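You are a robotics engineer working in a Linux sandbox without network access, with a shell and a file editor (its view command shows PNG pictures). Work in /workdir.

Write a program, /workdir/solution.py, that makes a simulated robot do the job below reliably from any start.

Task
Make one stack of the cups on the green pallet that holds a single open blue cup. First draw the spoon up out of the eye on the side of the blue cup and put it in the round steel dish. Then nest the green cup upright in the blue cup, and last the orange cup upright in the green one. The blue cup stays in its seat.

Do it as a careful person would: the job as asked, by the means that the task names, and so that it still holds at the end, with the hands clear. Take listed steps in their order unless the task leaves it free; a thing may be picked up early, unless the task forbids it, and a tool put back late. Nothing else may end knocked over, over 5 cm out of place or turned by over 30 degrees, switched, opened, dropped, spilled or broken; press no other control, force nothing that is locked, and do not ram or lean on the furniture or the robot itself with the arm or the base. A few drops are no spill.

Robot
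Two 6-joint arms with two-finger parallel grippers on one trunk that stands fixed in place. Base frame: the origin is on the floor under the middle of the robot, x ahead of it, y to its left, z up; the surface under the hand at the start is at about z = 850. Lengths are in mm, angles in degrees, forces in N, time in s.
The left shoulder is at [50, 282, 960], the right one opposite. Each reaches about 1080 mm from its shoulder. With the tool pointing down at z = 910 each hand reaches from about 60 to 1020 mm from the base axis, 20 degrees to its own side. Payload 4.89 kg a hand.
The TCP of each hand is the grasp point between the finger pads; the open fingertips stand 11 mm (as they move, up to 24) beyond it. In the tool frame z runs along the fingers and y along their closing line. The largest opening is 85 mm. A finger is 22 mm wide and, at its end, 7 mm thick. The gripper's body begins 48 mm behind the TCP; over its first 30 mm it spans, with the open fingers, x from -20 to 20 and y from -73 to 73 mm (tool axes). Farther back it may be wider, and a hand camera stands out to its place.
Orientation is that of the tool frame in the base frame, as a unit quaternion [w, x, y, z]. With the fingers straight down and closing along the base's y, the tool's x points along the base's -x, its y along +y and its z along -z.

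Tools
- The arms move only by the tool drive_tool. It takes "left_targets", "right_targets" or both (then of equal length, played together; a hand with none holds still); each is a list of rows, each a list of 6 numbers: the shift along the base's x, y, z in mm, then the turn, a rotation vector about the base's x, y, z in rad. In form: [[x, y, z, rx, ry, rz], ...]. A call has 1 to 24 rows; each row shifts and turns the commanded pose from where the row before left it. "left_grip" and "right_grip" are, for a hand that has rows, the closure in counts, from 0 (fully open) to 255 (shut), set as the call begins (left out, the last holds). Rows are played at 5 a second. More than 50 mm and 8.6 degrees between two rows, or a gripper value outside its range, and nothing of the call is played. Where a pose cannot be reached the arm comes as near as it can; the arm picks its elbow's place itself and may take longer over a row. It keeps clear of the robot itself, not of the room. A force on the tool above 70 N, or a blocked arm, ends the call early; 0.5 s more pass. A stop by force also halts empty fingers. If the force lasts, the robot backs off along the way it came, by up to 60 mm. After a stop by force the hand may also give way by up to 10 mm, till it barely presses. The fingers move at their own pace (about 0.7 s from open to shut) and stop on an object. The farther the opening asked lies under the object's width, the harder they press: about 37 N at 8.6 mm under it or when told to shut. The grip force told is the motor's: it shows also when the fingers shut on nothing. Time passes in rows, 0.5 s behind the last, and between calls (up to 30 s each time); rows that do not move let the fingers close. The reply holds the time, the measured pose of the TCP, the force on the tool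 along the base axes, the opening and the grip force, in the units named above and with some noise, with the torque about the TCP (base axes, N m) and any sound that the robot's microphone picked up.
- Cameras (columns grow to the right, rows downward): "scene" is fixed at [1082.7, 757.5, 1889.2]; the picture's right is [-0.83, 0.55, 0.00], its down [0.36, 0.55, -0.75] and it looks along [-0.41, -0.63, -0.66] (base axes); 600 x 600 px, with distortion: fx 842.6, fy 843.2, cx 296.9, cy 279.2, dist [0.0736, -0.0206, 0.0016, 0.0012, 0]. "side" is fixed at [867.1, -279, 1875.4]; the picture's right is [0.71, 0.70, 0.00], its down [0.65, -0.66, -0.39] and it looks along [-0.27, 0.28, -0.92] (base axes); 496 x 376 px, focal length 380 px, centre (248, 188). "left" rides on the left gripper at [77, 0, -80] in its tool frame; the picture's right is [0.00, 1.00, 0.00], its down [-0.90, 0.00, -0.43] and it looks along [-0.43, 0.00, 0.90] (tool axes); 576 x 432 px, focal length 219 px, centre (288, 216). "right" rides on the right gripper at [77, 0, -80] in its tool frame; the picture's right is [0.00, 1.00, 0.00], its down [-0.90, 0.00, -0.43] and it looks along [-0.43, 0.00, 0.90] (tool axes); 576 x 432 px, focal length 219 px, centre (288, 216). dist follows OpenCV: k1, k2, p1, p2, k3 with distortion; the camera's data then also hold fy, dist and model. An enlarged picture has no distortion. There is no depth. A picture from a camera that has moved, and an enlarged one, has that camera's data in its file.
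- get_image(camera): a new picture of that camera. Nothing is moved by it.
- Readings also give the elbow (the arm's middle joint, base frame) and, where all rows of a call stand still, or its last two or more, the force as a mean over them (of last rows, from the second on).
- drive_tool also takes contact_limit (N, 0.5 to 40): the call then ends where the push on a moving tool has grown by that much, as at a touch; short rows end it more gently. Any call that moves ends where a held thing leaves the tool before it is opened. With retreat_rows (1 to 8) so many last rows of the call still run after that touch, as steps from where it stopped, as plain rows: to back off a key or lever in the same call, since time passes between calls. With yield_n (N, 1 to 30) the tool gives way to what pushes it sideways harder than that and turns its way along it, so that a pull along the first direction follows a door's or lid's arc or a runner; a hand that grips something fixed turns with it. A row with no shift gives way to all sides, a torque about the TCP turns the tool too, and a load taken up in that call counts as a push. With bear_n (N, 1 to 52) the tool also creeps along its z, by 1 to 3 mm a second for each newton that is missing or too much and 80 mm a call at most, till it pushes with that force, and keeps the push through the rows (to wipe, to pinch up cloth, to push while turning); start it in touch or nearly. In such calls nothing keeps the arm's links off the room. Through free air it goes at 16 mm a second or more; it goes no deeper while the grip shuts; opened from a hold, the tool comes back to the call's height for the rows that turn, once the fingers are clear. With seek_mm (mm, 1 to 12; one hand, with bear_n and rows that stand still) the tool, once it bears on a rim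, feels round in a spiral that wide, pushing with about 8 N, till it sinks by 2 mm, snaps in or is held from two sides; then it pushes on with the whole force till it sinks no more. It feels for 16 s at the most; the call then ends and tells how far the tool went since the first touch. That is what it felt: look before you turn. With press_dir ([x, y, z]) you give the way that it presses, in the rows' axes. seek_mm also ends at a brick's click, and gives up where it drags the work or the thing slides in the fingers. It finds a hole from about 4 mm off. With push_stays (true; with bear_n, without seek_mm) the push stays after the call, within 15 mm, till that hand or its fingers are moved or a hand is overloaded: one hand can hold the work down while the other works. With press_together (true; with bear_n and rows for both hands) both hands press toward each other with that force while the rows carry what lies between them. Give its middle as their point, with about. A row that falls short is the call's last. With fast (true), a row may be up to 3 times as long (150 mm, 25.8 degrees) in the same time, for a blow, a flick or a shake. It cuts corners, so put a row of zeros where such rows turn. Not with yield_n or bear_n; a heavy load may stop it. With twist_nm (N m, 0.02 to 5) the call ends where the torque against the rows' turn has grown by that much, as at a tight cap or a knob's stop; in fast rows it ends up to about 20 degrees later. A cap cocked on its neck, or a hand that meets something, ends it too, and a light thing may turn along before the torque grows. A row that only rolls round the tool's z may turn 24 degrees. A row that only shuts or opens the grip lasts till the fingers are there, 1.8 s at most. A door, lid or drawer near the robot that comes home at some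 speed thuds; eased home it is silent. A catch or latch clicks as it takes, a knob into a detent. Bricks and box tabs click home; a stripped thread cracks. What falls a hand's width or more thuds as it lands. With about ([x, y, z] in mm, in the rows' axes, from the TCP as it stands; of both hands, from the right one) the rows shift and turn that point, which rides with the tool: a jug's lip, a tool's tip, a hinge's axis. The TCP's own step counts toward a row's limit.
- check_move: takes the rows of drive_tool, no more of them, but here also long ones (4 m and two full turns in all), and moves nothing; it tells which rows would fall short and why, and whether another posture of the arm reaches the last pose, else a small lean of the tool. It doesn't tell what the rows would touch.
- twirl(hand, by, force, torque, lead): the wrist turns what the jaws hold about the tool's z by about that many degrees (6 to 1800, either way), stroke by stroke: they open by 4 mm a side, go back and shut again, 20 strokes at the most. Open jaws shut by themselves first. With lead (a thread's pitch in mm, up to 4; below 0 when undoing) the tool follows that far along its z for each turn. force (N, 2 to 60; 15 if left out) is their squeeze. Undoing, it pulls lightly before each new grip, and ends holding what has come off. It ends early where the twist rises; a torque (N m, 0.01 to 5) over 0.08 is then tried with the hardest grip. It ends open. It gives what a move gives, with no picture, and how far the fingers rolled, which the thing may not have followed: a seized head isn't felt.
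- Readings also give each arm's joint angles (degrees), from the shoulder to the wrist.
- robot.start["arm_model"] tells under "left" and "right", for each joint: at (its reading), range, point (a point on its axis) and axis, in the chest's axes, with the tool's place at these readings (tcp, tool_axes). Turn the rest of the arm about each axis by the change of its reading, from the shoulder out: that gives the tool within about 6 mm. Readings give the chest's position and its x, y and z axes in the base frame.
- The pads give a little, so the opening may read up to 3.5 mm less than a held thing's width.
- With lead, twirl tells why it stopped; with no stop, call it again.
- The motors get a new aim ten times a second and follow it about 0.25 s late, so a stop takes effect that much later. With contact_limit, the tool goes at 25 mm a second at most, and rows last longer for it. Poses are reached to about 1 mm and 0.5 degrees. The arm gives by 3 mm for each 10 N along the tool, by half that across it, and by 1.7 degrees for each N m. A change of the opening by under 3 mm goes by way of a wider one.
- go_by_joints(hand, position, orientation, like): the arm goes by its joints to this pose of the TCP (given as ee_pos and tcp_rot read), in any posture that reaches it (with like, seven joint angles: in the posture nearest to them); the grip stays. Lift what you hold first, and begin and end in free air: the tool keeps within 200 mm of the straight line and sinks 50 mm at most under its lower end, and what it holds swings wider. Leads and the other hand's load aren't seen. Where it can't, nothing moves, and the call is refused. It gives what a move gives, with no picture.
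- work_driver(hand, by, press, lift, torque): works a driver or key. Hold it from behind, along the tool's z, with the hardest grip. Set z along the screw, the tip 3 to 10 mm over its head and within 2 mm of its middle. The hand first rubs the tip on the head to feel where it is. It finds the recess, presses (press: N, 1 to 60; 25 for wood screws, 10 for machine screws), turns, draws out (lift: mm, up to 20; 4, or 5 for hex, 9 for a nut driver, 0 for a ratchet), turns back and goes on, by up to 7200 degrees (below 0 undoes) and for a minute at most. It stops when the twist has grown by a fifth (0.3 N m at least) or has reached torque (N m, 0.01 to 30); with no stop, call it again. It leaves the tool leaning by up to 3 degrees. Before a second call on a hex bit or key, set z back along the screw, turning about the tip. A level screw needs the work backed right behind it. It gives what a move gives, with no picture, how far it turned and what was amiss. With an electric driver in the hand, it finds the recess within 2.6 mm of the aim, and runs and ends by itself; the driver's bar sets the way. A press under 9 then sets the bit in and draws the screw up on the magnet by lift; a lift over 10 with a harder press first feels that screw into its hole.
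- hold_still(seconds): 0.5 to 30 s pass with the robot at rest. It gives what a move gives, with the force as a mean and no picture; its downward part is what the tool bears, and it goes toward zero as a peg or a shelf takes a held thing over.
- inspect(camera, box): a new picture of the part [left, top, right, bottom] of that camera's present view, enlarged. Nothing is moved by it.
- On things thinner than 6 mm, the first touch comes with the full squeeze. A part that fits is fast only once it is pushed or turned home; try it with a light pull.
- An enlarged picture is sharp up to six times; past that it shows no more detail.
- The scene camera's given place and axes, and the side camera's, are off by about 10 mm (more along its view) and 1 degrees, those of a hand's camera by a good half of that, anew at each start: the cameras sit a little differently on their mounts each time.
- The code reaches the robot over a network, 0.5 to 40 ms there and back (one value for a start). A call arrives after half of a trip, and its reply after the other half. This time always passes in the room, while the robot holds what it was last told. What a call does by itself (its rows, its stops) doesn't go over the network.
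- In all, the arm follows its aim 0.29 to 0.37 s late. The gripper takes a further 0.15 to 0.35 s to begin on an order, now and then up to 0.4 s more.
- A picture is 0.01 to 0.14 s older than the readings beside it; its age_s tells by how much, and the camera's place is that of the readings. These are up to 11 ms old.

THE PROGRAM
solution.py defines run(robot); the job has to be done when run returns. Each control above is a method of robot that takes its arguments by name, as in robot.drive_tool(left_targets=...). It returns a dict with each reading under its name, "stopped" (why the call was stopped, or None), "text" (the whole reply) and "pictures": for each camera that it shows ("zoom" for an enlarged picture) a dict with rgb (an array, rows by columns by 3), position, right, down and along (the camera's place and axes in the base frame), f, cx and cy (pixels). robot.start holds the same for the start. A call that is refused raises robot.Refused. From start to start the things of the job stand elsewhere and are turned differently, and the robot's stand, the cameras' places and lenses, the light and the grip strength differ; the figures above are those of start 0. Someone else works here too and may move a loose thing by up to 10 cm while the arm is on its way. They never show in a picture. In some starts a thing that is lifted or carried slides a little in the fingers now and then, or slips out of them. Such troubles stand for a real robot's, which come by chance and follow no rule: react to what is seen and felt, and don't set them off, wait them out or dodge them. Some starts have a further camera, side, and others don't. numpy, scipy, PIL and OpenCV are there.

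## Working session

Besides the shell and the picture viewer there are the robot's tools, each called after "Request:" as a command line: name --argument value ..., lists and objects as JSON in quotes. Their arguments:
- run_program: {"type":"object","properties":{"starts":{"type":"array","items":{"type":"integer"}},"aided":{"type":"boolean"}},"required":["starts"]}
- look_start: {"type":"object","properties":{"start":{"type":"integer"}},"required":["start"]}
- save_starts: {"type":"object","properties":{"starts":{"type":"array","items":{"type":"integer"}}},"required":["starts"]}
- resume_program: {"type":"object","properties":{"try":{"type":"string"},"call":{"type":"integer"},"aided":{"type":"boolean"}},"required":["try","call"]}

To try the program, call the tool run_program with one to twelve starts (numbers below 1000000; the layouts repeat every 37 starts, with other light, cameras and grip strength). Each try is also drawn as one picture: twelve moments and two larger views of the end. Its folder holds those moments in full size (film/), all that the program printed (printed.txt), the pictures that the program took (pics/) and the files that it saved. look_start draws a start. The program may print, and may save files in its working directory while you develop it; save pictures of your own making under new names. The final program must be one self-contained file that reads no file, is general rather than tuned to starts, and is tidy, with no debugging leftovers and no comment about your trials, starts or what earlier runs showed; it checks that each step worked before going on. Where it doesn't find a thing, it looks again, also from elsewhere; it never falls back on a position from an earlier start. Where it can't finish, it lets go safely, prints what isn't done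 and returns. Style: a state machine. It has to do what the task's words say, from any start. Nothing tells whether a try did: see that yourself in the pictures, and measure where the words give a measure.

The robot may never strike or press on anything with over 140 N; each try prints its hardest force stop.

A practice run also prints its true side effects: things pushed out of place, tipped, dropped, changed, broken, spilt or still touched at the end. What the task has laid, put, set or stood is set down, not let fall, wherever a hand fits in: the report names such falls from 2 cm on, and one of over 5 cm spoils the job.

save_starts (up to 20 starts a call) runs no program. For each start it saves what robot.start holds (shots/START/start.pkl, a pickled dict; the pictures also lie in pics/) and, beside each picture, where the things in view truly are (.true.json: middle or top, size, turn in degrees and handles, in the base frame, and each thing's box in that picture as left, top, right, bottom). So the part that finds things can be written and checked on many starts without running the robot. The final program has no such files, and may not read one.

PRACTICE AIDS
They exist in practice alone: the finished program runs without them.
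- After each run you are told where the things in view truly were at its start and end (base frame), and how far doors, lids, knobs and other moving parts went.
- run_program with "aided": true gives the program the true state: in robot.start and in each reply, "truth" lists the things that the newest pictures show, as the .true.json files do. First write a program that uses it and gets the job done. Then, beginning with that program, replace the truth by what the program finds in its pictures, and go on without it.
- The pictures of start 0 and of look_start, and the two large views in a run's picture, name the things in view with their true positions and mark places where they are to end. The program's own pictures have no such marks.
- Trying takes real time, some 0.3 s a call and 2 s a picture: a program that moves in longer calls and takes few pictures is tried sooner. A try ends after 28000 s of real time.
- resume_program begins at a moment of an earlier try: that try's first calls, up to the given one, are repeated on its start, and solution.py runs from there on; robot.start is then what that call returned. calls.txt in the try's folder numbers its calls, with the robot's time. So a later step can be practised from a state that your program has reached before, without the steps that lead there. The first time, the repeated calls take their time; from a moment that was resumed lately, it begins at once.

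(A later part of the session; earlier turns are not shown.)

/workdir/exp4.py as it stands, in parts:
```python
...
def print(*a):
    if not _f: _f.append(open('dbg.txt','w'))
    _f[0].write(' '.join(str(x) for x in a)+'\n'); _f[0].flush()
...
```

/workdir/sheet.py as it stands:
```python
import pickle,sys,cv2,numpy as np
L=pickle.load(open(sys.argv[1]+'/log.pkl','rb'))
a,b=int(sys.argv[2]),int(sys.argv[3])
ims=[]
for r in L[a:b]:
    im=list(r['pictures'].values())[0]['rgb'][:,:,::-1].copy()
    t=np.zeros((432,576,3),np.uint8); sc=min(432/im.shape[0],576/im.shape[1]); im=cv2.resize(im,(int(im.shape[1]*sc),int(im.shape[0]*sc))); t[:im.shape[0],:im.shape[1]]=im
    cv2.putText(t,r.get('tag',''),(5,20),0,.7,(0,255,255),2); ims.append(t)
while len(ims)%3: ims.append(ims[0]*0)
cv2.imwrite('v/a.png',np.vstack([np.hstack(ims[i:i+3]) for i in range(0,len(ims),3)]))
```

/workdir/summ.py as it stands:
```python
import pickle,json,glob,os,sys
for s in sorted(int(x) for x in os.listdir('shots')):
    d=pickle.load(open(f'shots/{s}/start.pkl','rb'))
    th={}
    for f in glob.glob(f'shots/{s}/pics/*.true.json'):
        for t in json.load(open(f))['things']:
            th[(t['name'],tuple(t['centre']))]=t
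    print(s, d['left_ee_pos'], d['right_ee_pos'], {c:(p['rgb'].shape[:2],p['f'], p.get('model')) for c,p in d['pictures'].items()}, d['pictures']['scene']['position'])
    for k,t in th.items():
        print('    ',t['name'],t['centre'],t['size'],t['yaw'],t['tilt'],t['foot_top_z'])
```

View /workdir/v/m1.png

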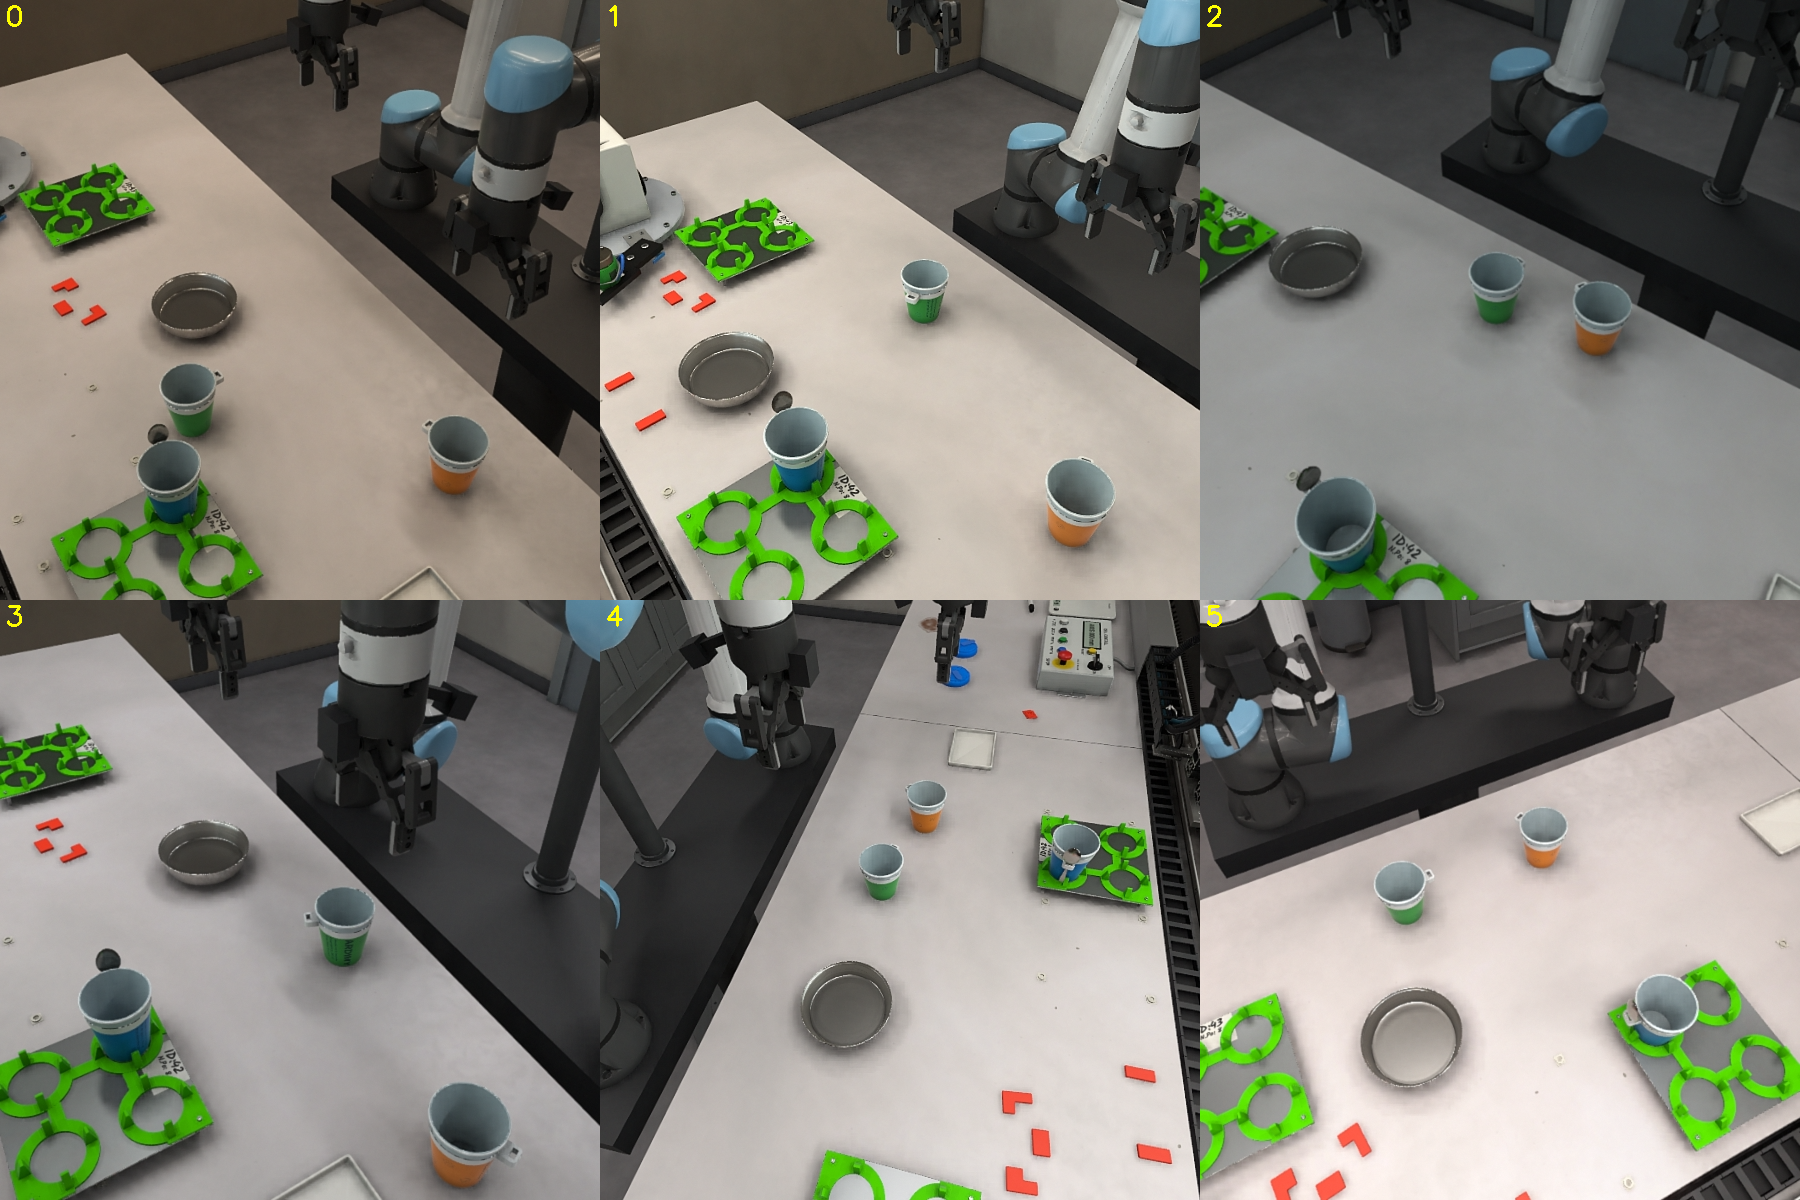

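```bash
cd /workdir && python sheet.py runs/006_start1 0 12 && cat runs/006_start1/dbg.txt | grep -v PIC | cut -c1-200 | head -50
```

```text
left t 3.3 [ 400.  480. 1200.] err [ 0.4 -1.2 -0.7] 0.11 stop None w 85.4 0.1 F [0.3, 0.2, 0.4] [ 33. 529.  33.] [-32.6, -22.6, 0.0, 99.5, 76.8, 89.9, -32.7] []
right t 7.0 [ 796. -137. 1107.] err [-0.4  0.3  0.1] 0.29 stop None w 21.9 0.1 F [-0.5, 0.2, 0.1] [ 16. 629.  21.] [16.4, 26.6, 0.0, 79.3, 142.7, 106.8, 20.9] []
right t 8.4 [ 809. -139. 1032.] err [-0.6  0.4 -2.2] 0.19 stop None w 21.9 0.0 F [-0.2, 0.0, 0.7] [ 16. 610.  20.] [15.9, 31.6, 0.0, 83.6, 152.2, 106.5, 20.5] []
right t 10.9 [ 834. -144. 1001.] err [ 0.4 -0.  -0.9] 0.19 stop None w 21.9 0.0 F [-0.1, -0.4, -0.4] [ 15. 621.  20.] [14.9, 36.1, 0.0, 81.0, 154.2, 105.9, 19.7] []
right t 13.0 [ 834. -144. 1001.] err [ 0.4 -0.  -0.8] 0.19 stop None w 6.9 27.4 F [-0.2, 0.1, 0.4] [ 15. 621.  20.] [14.9, 36.1, 0.0, 81.0, 154.2, 105.9, 19.7] []
HELD cof gripped [31.2  6.4 49.8] [844.0, -139.0, 942.0] 90 6.9 None
right t 17.7 [ 831. -160. 1089.] err [-0.2 -0.2  1.1] 0.19 stop None w 6.9 27.4 F [-0.2, -0.4, -0.3] [ 14. 641.  18.] [13.6, 30.2, 0.0, 76.5, 144.1, 105.1, 18.6] []
HELD cof out [30.3  6.1 49.7] [841.0, -156.0, 1033.0] 90 6.9 None
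right t 19.6 [ 861. -282. 1087.] err [-0.3 -0.6  1.3] 0.19 stop None w 6.9 27.5 F [0.5, 0.0, 0.0] [  3. 629.  10.] [2.7, 28.8, 0.0, 79.3, 147.4, 98.3, 9.9] []
HELD cof over [30.8  6.4 49.9] [870.0, -278.0, 1030.0] 89 6.9 None
right t 23.7 [ 861. -282. 1007.] err [-1.4 -0.8 17.3] 25.37 stop None w 6.9 27.6 F [0.2, 0.5, 0.5] [ 10. 811. -65.] [5.5, 66.3, 0.0, 3.1, 58.0, 107.9, -53.3] []
HELD cof turned [30.6  6.2 50.2] [832.0, -321.0, 988.0] 91 6.9 None
right t 25.6 [ 861. -282.  927.] err [-0.4  0.6  1.7] 0.38 stop None w 6.9 27.4 F [0.3, 0.6, -0.3] [ 10. 789. -65.] [10.2, 62.2, 0.0, 29.6, 76.5, 125.2, -65.2] []
right t 28.8 [ 861. -282.  887.] err [-1.  -0.1  5.7] 0.38 stop stopped in row 14 (right hand): the held thing left the tool; the commanded pose is now the measured one w 0.0 21.6 F [1.2, -0.2, 0.4] [
HELD cof down [-92.  158.8 -32. ] [719.0, -164.0, 862.0] 166 0.0 stopped in row 14 (right hand): the held thing left the tool; the commanded pose is now the measured one
DOWN [-0.96787382 -0.07143322 -4.28453432]
right t 31.1 [ 860. -282.  892.] err [-0.1 -0.1  0.3] 0.16 stop None w 24.1 0.1 F [-0.2, -0.2, 1.6] [ 10. 782. -65.] [10.1, 62.7, 0.0, 34.0, 81.4, 125.2, -65.2] []
right t 33.0 [ 866. -246.  940.] err [-0.6  0.1 -0.7] 0.25 stop None w 24.1 0.0 F [0.9, -0.8, -0.8] [ 12. 811. -62.] [12.5, 68.3, 0.0, 15.7, 67.5, 124.9, -62.4] []
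HELD cof released [-93.  154.8  35.9] [722.0, -169.0, 853.0] 174 24.1 None
right t 34.1 [ 866. -246. 1059.] err [ -1.4  -1.9 -79.9] 0.28 stop None w 24.1 0.0 F [-0.3, -0.3, 0.0] [ 13. 847. -62.] [12.4, 72.6, 0.0, 1.1, 57.5, 124.9, -62.7] []
right t 39.5 [ 452. -285. 1100.] err [0.9 1.6 0.6] 0.31 stop None w 26.1 0.1 F [-0.6, 0.5, 0.0] [ -2. 446.  66.] [-1.8, -18.3, 0.0, 113.8, 103.3, 86.4, 66.0] []
right t 41.0 [ 444. -288. 1009.] err [ 0.2  1.2 -1.3] 0.31 stop None w 26.1 0.1 F [1.3, -0.7, 0.4] [ -3. 369.  65.] [-2.5, -16.7, 0.0, 126.6, 117.7, 86.2, 65.3] []
right t 44.3 [ 452. -285.  950.] err [-1.1  0.3  1.4] 0.31 stop None w 26.1 0.0 F [-0.2, 0.0, 1.0] [ -2. 335.  66.] [-2.1, -11.2, 0.0, 131.9, 128.5, 86.3, 65.8] []
right t 46.4 [ 452. -285.  950.] err [-1.1  0.3  1.5] 0.16 stop None w 5.2 25.0 F [-0.4, -0.4, 0.9] [ -2. 335.  66.] [-2.1, -11.2, 0.0, 131.9, 128.5, 86.3, 65.8] []
HELD cup pinched [-0.2 39.9 60.1] [496.0, -266.0, 898.0] 0 5.2 None
right t 48.7 [ 452. -285. 1110.] err [-1.  -0.7  2. ] 0.16 stop None w 5.2 25.6 F [0.5, 0.2, -0.9] [ -2. 455.  66.] [-2.2, -18.8, 0.0, 112.4, 101.4, 86.3, 65.6] []
HELD cup lifted [-0.1 39.9 59.5] [496.0, -267.0, 1059.0] 0 5.2 None
right t 52.8 [ 804. -113. 1083.] err [-0.8  0.1  1.9] 0.32 stop None w 5.2 25.8 F [-0.3, 0.6, 0.1] [ 12. 708.  80.] [11.9, 33.8, 0.0, 59.7, 109.6, 87.0, 80.2] []
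HELD cup above [ 0.  39.5 60.4] [854.0, -92.0, 1038.0] 8 5.2 None
right t 54.7 [ 817. -108. 1047.] err [0.  0.7 0.6] 0.37 stop None w 5.2 25.8 F [-0.2, -0.1, -1.1] [ 13. 741.  80.] [12.6, 41.1, 0.0, 50.0, 99.7, 88.4, 80.4] []
right t 60.2 [ 817. -108.  996.] err [-0.3  0.2  7.4] 0.47 stop stopped in row 24 (right hand): the force on the tool changed by as much as was asked; the commanded pose now lies on the row's line, as
HELD cup touch [-0.7 39.4 59.5] [861.0, -90.0, 951.0] 0 5.2 stopped in row 24 (right hand): the force on the tool changed by as much as was asked; the commanded pose now lies on the row's line, as far
DOWN [-0.25582995  0.16159356  1.35492068]
right t 62.4 [ 816. -108. 1004.] err [0.  0.1 0. ] 0.58 stop None w 20.1 0.1 F [0.6, -0.3, 0.3] [ 12. 722.  80.] [12.6, 41.8, 0.0, 55.1, 105.2, 88.7, 80.5] []
right t 64.2 [ 812. -110. 1038.] err [ 0.5  0.3 -0.1] 0.3 stop None w 20.1 0.0 F [-0.4, -0.3, -0.3] [ 13. 732.  80.] [12.5, 40.5, 0.0, 52.4, 101.2, 88.6, 79.9] []
right t 65.7 [ 738. -140. 1078.] err [-1.  -0.2 -0.4] 0.48 stop None w 20.1 0.0 F [-0.2, -0.3, 1.0] [ 11. 679.  79.] [11.5, 27.3, 0.0, 67.7, 103.1, 88.7, 78.8] []
right t 70.6 [ 567.  190. 1100.] err [ 1.2 -1.5 -0.3] 0.31 stop None w 25.9 0.0 F [0.7, -0.4, -0.1] [ 43. 766. -30.] [42.8, 41.2, 0.0, 41.3, 86.9, 97.6, -30.1] []
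right t 72.1 [ 559.  193. 1009.] err [ 1.4 -2.1  1.1] 0.3 stop None w 25.9 0.2 F [0.3, 0.1, 1.3] [ 43. 723. -29.] [43.3, 40.4, 0.0, 55.8, 100.5, 97.6, -29.6] []
right t 75.4 [567. 190. 950.] err [ 0.6 -0.4  0.2] 0.3 stop None w 25.9 0.0 F [-0.6, -0.6, 0.0] [ 43. 705. -30.] [42.8, 42.6, 0.0, 60.9, 107.9, 97.6, -30.0] []
right t 78.0 [567. 190. 950.] err [ 0.6 -0.3  0.1] 0.31 stop None w 5.1 25.0 F [-0.2, -0.4, -0.8] [ 43. 705. -30.] [42.8, 42.6, 0.0, 60.9, 107.9, 97.5, -30.0] []
HELD cup pinched [  7.3 -25.5  56.5] [598.0, 173.0, 898.0] 0 5.1 None
right t 80.3 [ 567.  190. 1110.] err [-0.8  0.3 -0.4] 0.31 stop None w 5.1 25.2 F [-0.1, 0.7, -0.7] [ 43. 771. -30.] [42.9, 41.5, 0.0, 39.2, 85.2, 97.6, -29.9] []
HELD cup lifted [  6.8 -25.7  57.1] [597.0, 174.0, 1057.0] 0 5.1 None
right t 84.4 [ 804. -113. 1107.] err [ 0.3 -0.1 -0.4] 0.3 stop None w 5.1 25.8 F [0.6, 0.3, 0.4] [  12.  719. -100.] [11.9, 33.6, 0.0, 56.8, 106.9, 86.9, -100.3] []
HELD cup above [  7.2 -25.8  56.8] [845.0, -104.0, 1060.0] 8 5.1 None
right t 86.3 [ 817. -108. 1072.] err [ 0.4 -1.4  0.3] 0.39 stop None w 5.1 25.6 F [-0.3, -0.4, -0.5] [  13.  752. -100.] [12.4, 41.0, 0.0, 46.8, 96.5, 88.4, -100.0] []
right t 92.0 [ 817. -108. 1021.] err [-0.3 -0.9  5.2] 0.48 stop stopped in row 24 (right hand): the force on the tool changed by as much as was asked; the commanded pose now lies on the row's line, as
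HELD cup touch [  6.7 -25.2  56.7] [850.0, -102.0, 974.0] 1 5.1 stopped in row 24 (right hand): the force on the tool changed by as much as was asked; the commanded pose now lies on the row's line, as
DOWN [-0.25582995 -0.93840644 -0.84507932]
right t 94.1 [ 816. -109. 1026.] err [0. 0. 0.] 0.0 stop None w 19.8 0.1 F [0.2, 0.5, -1.5] [  12.  730. -100.] [12.5, 41.0, 0.0, 53.5, 103.3, 88.4, -100.0] []
```

View /workdir/v/a.png

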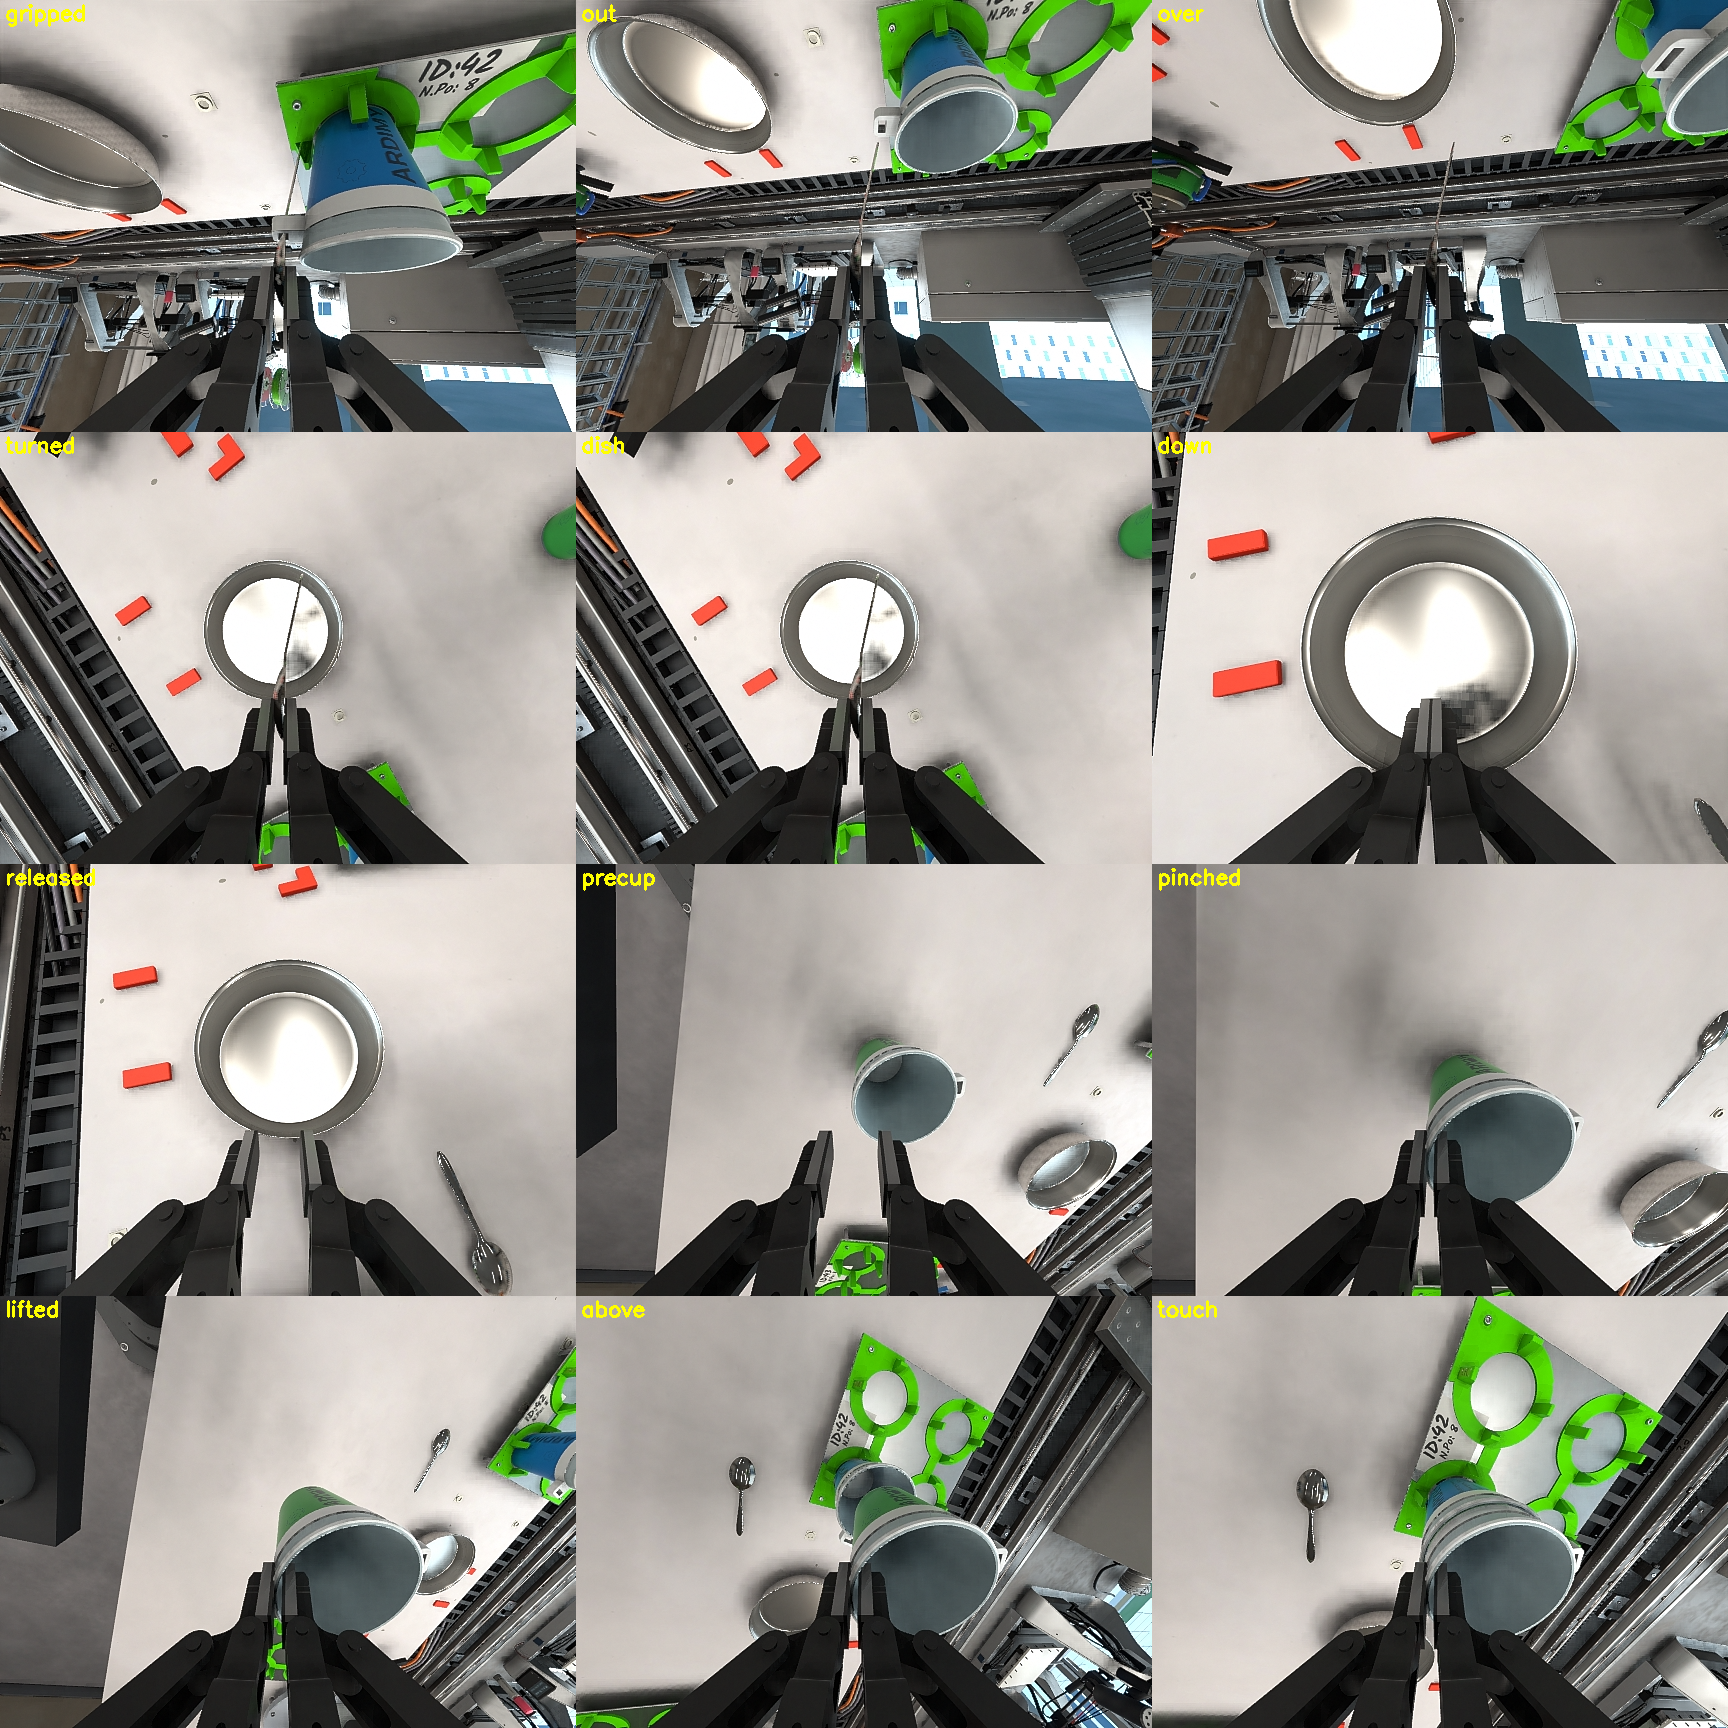

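```bash
cd /workdir && python -c "
import pickle
L=pickle.load(open('runs/003_start3/log.pkl','rb'))
print(len(L)); 
for r in L: print(r.get('tag'), list(r['pictures']), [ (round(p['f']),round(p['cx']),round(p['cy'])) for p in r['pictures'].values()])
print({k:v for k,v in list(L[0]['pictures'].values())[0].items() if k!='rgb'})
print(L[0].keys())
"; cat ex1.py | head -70; cat v/003_start3.cal | head -5 | cut -c1-300
```

```text
28
None ['right'] [(219, 288, 216)]
None ['zoom'] [(656, 288, 222)]
None ['right'] [(219, 288, 216)]
None ['zoom'] [(656, 294, 219)]
None ['right'] [(219, 288, 216)]
None ['zoom'] [(656, 288, 219)]
None ['right'] [(219, 288, 216)]
None ['zoom'] [(656, 285, 213)]
None ['right'] [(219, 288, 216)]
None ['zoom'] [(656, 288, 216)]
None ['right'] [(219, 288, 216)]
None ['zoom'] [(656, 288, 216)]
None ['right'] [(219, 288, 216)]
None ['zoom'] [(656, 279, 192)]
None ['right'] [(219, 288, 216)]
None ['zoom'] [(656, 285, 213)]
None ['right'] [(219, 288, 216)]
None ['zoom'] [(525, 288, 218)]
None ['right'] [(219, 288, 216)]
None ['zoom'] [(525, 288, 218)]
None ['right'] [(219, 288, 216)]
None ['zoom'] [(656, 291, 222)]
None ['right'] [(219, 288, 216)]
None ['zoom'] [(656, 288, 216)]
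None ['right'] [(219, 288, 216)]
None ['right'] [(219, 288, 216)]
None ['right'] [(219, 288, 216)]
None ['right'] [(219, 288, 216)]
{'position': array([ 585. ,   12.1, 1150.9]), 'right': array([-3.e-04,  1.e+00,  7.e-04]), 'down': array([ 9.015e-01, -1.000e-04,  4.327e-01]), 'along': array([ 4.327e-01,  8.000e-04, -9.015e-01]), 'f': 218.6, 'cx': 288.0, 'cy': 216.0, 'age_s': 0.044}
dict_keys(['stopped', 'text', 'taken', 'truth', 'pictures'])
import numpy as np, pickle, cv2
from scipy.spatial.transform import Rotation as Rot

def quat2R(q): return Rot.from_quat([q[1],q[2],q[3],q[0]]).as_matrix()
DOWN=np.diag([-1.,1,-1])
def Rz(a): return Rot.from_euler('z',a,degrees=True).as_matrix()
def Ry(a): return Rot.from_euler('y',a,degrees=True).as_matrix()
def Rx(a): return Rot.from_euler('x',a,degrees=True).as_matrix()
class H:
    def __init__(s,robot):
        s.r=robot; s.last=robot.start; s.log=[]
    def pose(s,h): return np.array(s.last[h+'_ee_pos']),quat2R(s.last[h+'_tcp_rot'])
    def move(s,h,p,R,grip=None,**k):
        p0,R0=s.pose(h)
        rv=Rot.from_matrix(R@R0.T).as_rotvec(); d=np.array(p)-p0
        n=int(max(1,np.ceil(np.linalg.norm(d)/40),np.ceil(np.degrees(np.linalg.norm(rv))/8)))
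        rows=[list(np.r_[d,rv]/n)]*n
        while rows:
            a={h+'_targets':rows[:24]}; rows=rows[24:]
            if grip is not None: a[h+'_grip']=grip
            s.last=s.r.drive_tool(**a,**k)
        p1,R1=s.pose(h)
        print('move',np.round(p),'err',np.round(p1-p,1),np.degrees(Rot.from_matrix(R1@R.T).magnitude()).round(2),s.last['stopped'],s.last[h+'_joint angles'],list(s.last['pictures']))
    def pic(s,c,box=None):
        r=s.r.get_image(camera=c) if box is None else s.r.inspect(camera=c,box=box)
        s.log.append(r); print({k:(v['rgb'].shape,v['f'],v['cx'],v['cy']) for k,v in r['pictures'].items()})
        return r
def proj(p,X):
    d=X-p['position']; z=d@p['along']
    return np.array([p['cx']+p['f']*(d@p['right'])/z,p['cy']+p['f']*(d@p['down'])/z])
def run(robot):
    h=H(robot)
    tr=robot.start['truth']; print(tr)
    sp=np.array([t for t in tr if t['name']=='coffee spoon'][0]['centre'],float)
    tgt=sp+[0,10,10]
    for yaw,tilt,dist in [(0,0,230),(0,30,200),(80,10,200),(80,35,200),(35,30,200),(170,-10,200)]:
        R=Rz(yaw)@Ry(-tilt)@DOWN
        al=R@np.array([-.43,0,.9]); cam=tgt-al*dist
        p=cam-R@np.array([77,0,-80.])
        h.move('right',p,R)
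        r=h.pic('right')
        u=proj(r['pictures']['right'],tgt)
        r=h.pic('right',[int(u[0]-72),int(u[1]-72),int(u[0]+72),int(u[1]+72)])
    print(r['text'])
    print(h.last['text'])
    pickle.dump(h.log,open('log.pkl','wb'))
����numpy._core.multiarray��_reconstruct����numpy��ndarray���K��Cb���R�(KK��h�dtype����f8�����R�(K�<�NNNJ����J����Kt�b�CX�����jp�f?���q�G��t�O��
��٨���s|��?PR#c��>0t�����@�:���C@@����e�@B#��H�D@�t�b.
```

```bash
cd /workdir && python -c "
import pickle,cv2,numpy as np
L=pickle.load(open('runs/003_start3/log.pkl','rb'))
ims=[r['pictures']['zoom']['rgb'][:,:,::-1] for r in L if 'zoom' in r['pictures']]
ims=[ims[i] for i in (0,1,3,5,8,10)]
cv2.imwrite('v/a.png',np.vstack([np.hstack(ims[i:i+3]) for i in range(0,len(ims),3)]))
"
```

```text
(no output)
```

View /workdir/v/a.png

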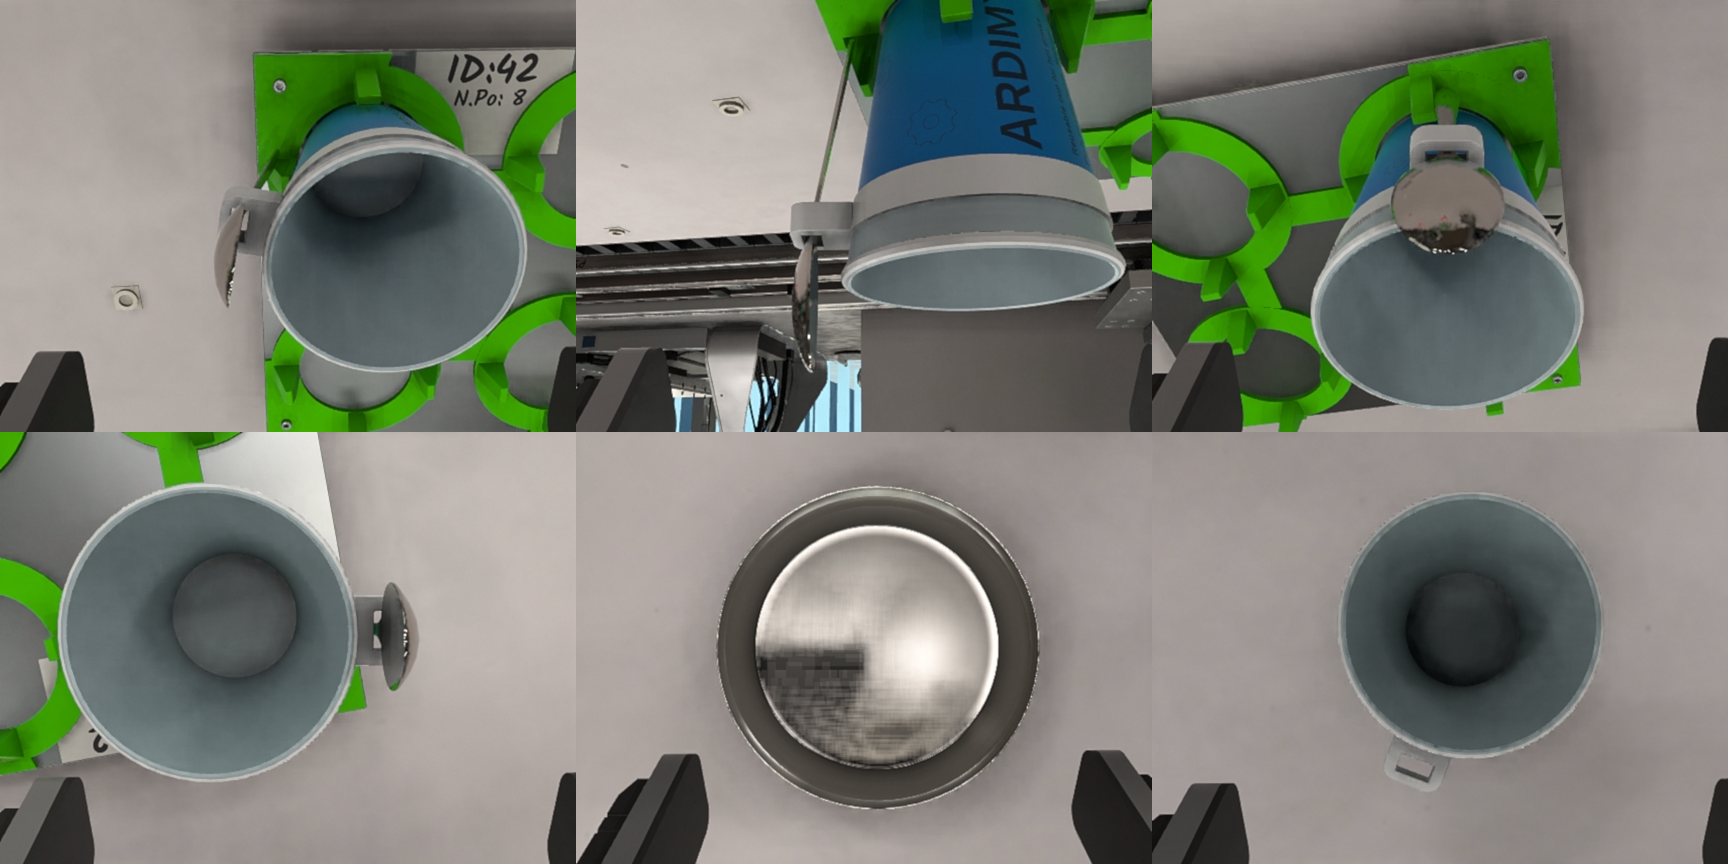

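```bash
cd /workdir && python -c "
import pickle,json
d=pickle.load(open('shots/0/start.pkl','rb'))
print(d.keys())
m=d['arm_model']['right']
for k,v in m.items():
    if isinstance(v,list) and isinstance(v[0],dict):
        for j in v: print(j)
    else: print(k,v)
"; python summ.py | awk '/^[0-9]/{printf "\n%s:",$1} /cup|dish/{match($0,/\[[^]]*\]/); printf " %s",substr($0,RSTART,RLENGTH)}' | sed 's/\.0//g'; cat runs/007_start0/calls.txt | head -5; ls runs/007_start0
```

```text
dict_keys(['stopped', 'text', 'time', 'left_ee_pos', 'left_tcp_rot', 'left_wrist_force', 'left_torque', 'left_gripper_width', 'left_grasp_force', 'left_joint angles', 'left_elbow', 'right_ee_pos', 'right_tcp_rot', 'right_wrist_force', 'right_torque', 'right_gripper_width', 'right_grasp_force', 'right_joint angles', 'right_elbow', 'chest position', 'chest axes', 'pictures', 'arm_model'])
at [13.08, -8.02, 0.0, 79.62, 71.62, 90.0, 13.09]
range [[-170.0, 170.0], [-95.0, 112.0], [0.0, 0.0], [2.0, 164.0], [-66.0, 273.0], [-170.0, 170.0], [-175.0, 175.0]]
point [[60.0, -420.0, 0.0], [28.8, -285.6, 0.0], [28.8, -285.6, 0.0], [0.7, -426.6, 420.8], [363.0, -342.4, 544.5], [334.3, -218.7, 544.5], [431.7, -196.1, 444.6]]
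axis [[0.0, 0.0, 1.0], [-0.2262, 0.9741, 0.0], [0.0, 0.0, 0.0], [-0.2262, 0.9741, 0.0], [0.2262, -0.9741, 0.0], [-0.9741, -0.2262, -0.0002], [0.0002, 0.0001, -1.0]]
slides [False, False, False, False, False, False, False]
tcp [431.7, -196.1, 302.5]
tool_axes [[-1.0, 0.0003, -0.0002], [0.0003, 1.0, 0.0001], [0.0002, 0.0001, -1.0]]

0: [657, -259, 871] [764, -48, 898] [866, 82, 925] [502, 243, 898]
1: [845, -337, 871] [497, -266, 898] [852, -101, 925] [598, 174, 898]
2: [603, -447, 871] [483, -157, 898] [902, -76, 925] [444, -6, 898]
3: [446, -271, 871] [362, 17, 898] [687, 32, 925] [412, 367, 898]
4: [460, -295, 871] [455, -20, 898] [802, 70, 925] [495, 180, 898]
5: [707, -340, 871] [479, -256, 898] [852, -19, 925] [471, 2, 898]
6: [460, -255, 871] [461, -36, 898] [754, 82, 925] [414, 182, 898]
7: [550, -366, 871] [617, -149, 898] [852, -61, 925] [396, -8, 898]
8: [523, -446, 871] [625, -187, 898] [680, 32, 925] [389, 173, 898]
9: [625, -227, 871] [450, 26, 898] [781, 82, 925] [451, 197, 898]
10: [804, -42, 873] [375, 105, 898] [852, 114, 925] [543, 190, 898]
11: [626, -303, 871] [701, -67, 898] [849, -55, 926] [638, 166, 898]
12: [726, -320, 871] [539, -124, 898] [802, -65, 925] [416, 181, 898]
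13: [438, -319, 871] [464, -82, 898] [860, 32, 925] [488, 275, 898]
14: [426, -337, 871] [741, -208, 898] [802, -43, 925] [640, 95, 898]
15: [347, -299, 871] [287, -52, 898] [666, 82, 925] [326, 151, 898] [724, 144, 875]
16: [515, -302, 871] [472, -3, 898] [749, 32, 925] [338, 173, 898]
17: [459, -274, 871] [661, 69, 898] [792, 132, 925] [332, 164, 898]
18: [665, -340, 871] [497, -307, 898] [802, -44, 925] [431, 35, 898] [600, -655, 875]
19: [476, -381, 871] [506, -162, 898] [852, -98, 925] [439, -3, 898]1 2.5 s drive_tool
2 6.3 s drive_tool
3 7.7 s drive_tool
4 10.2 s drive_tool
5 12.2 s drive_tool
calls.txt
dbg.txt
film
film.png
log.pkl
pics
printed.txt
solution.py
```

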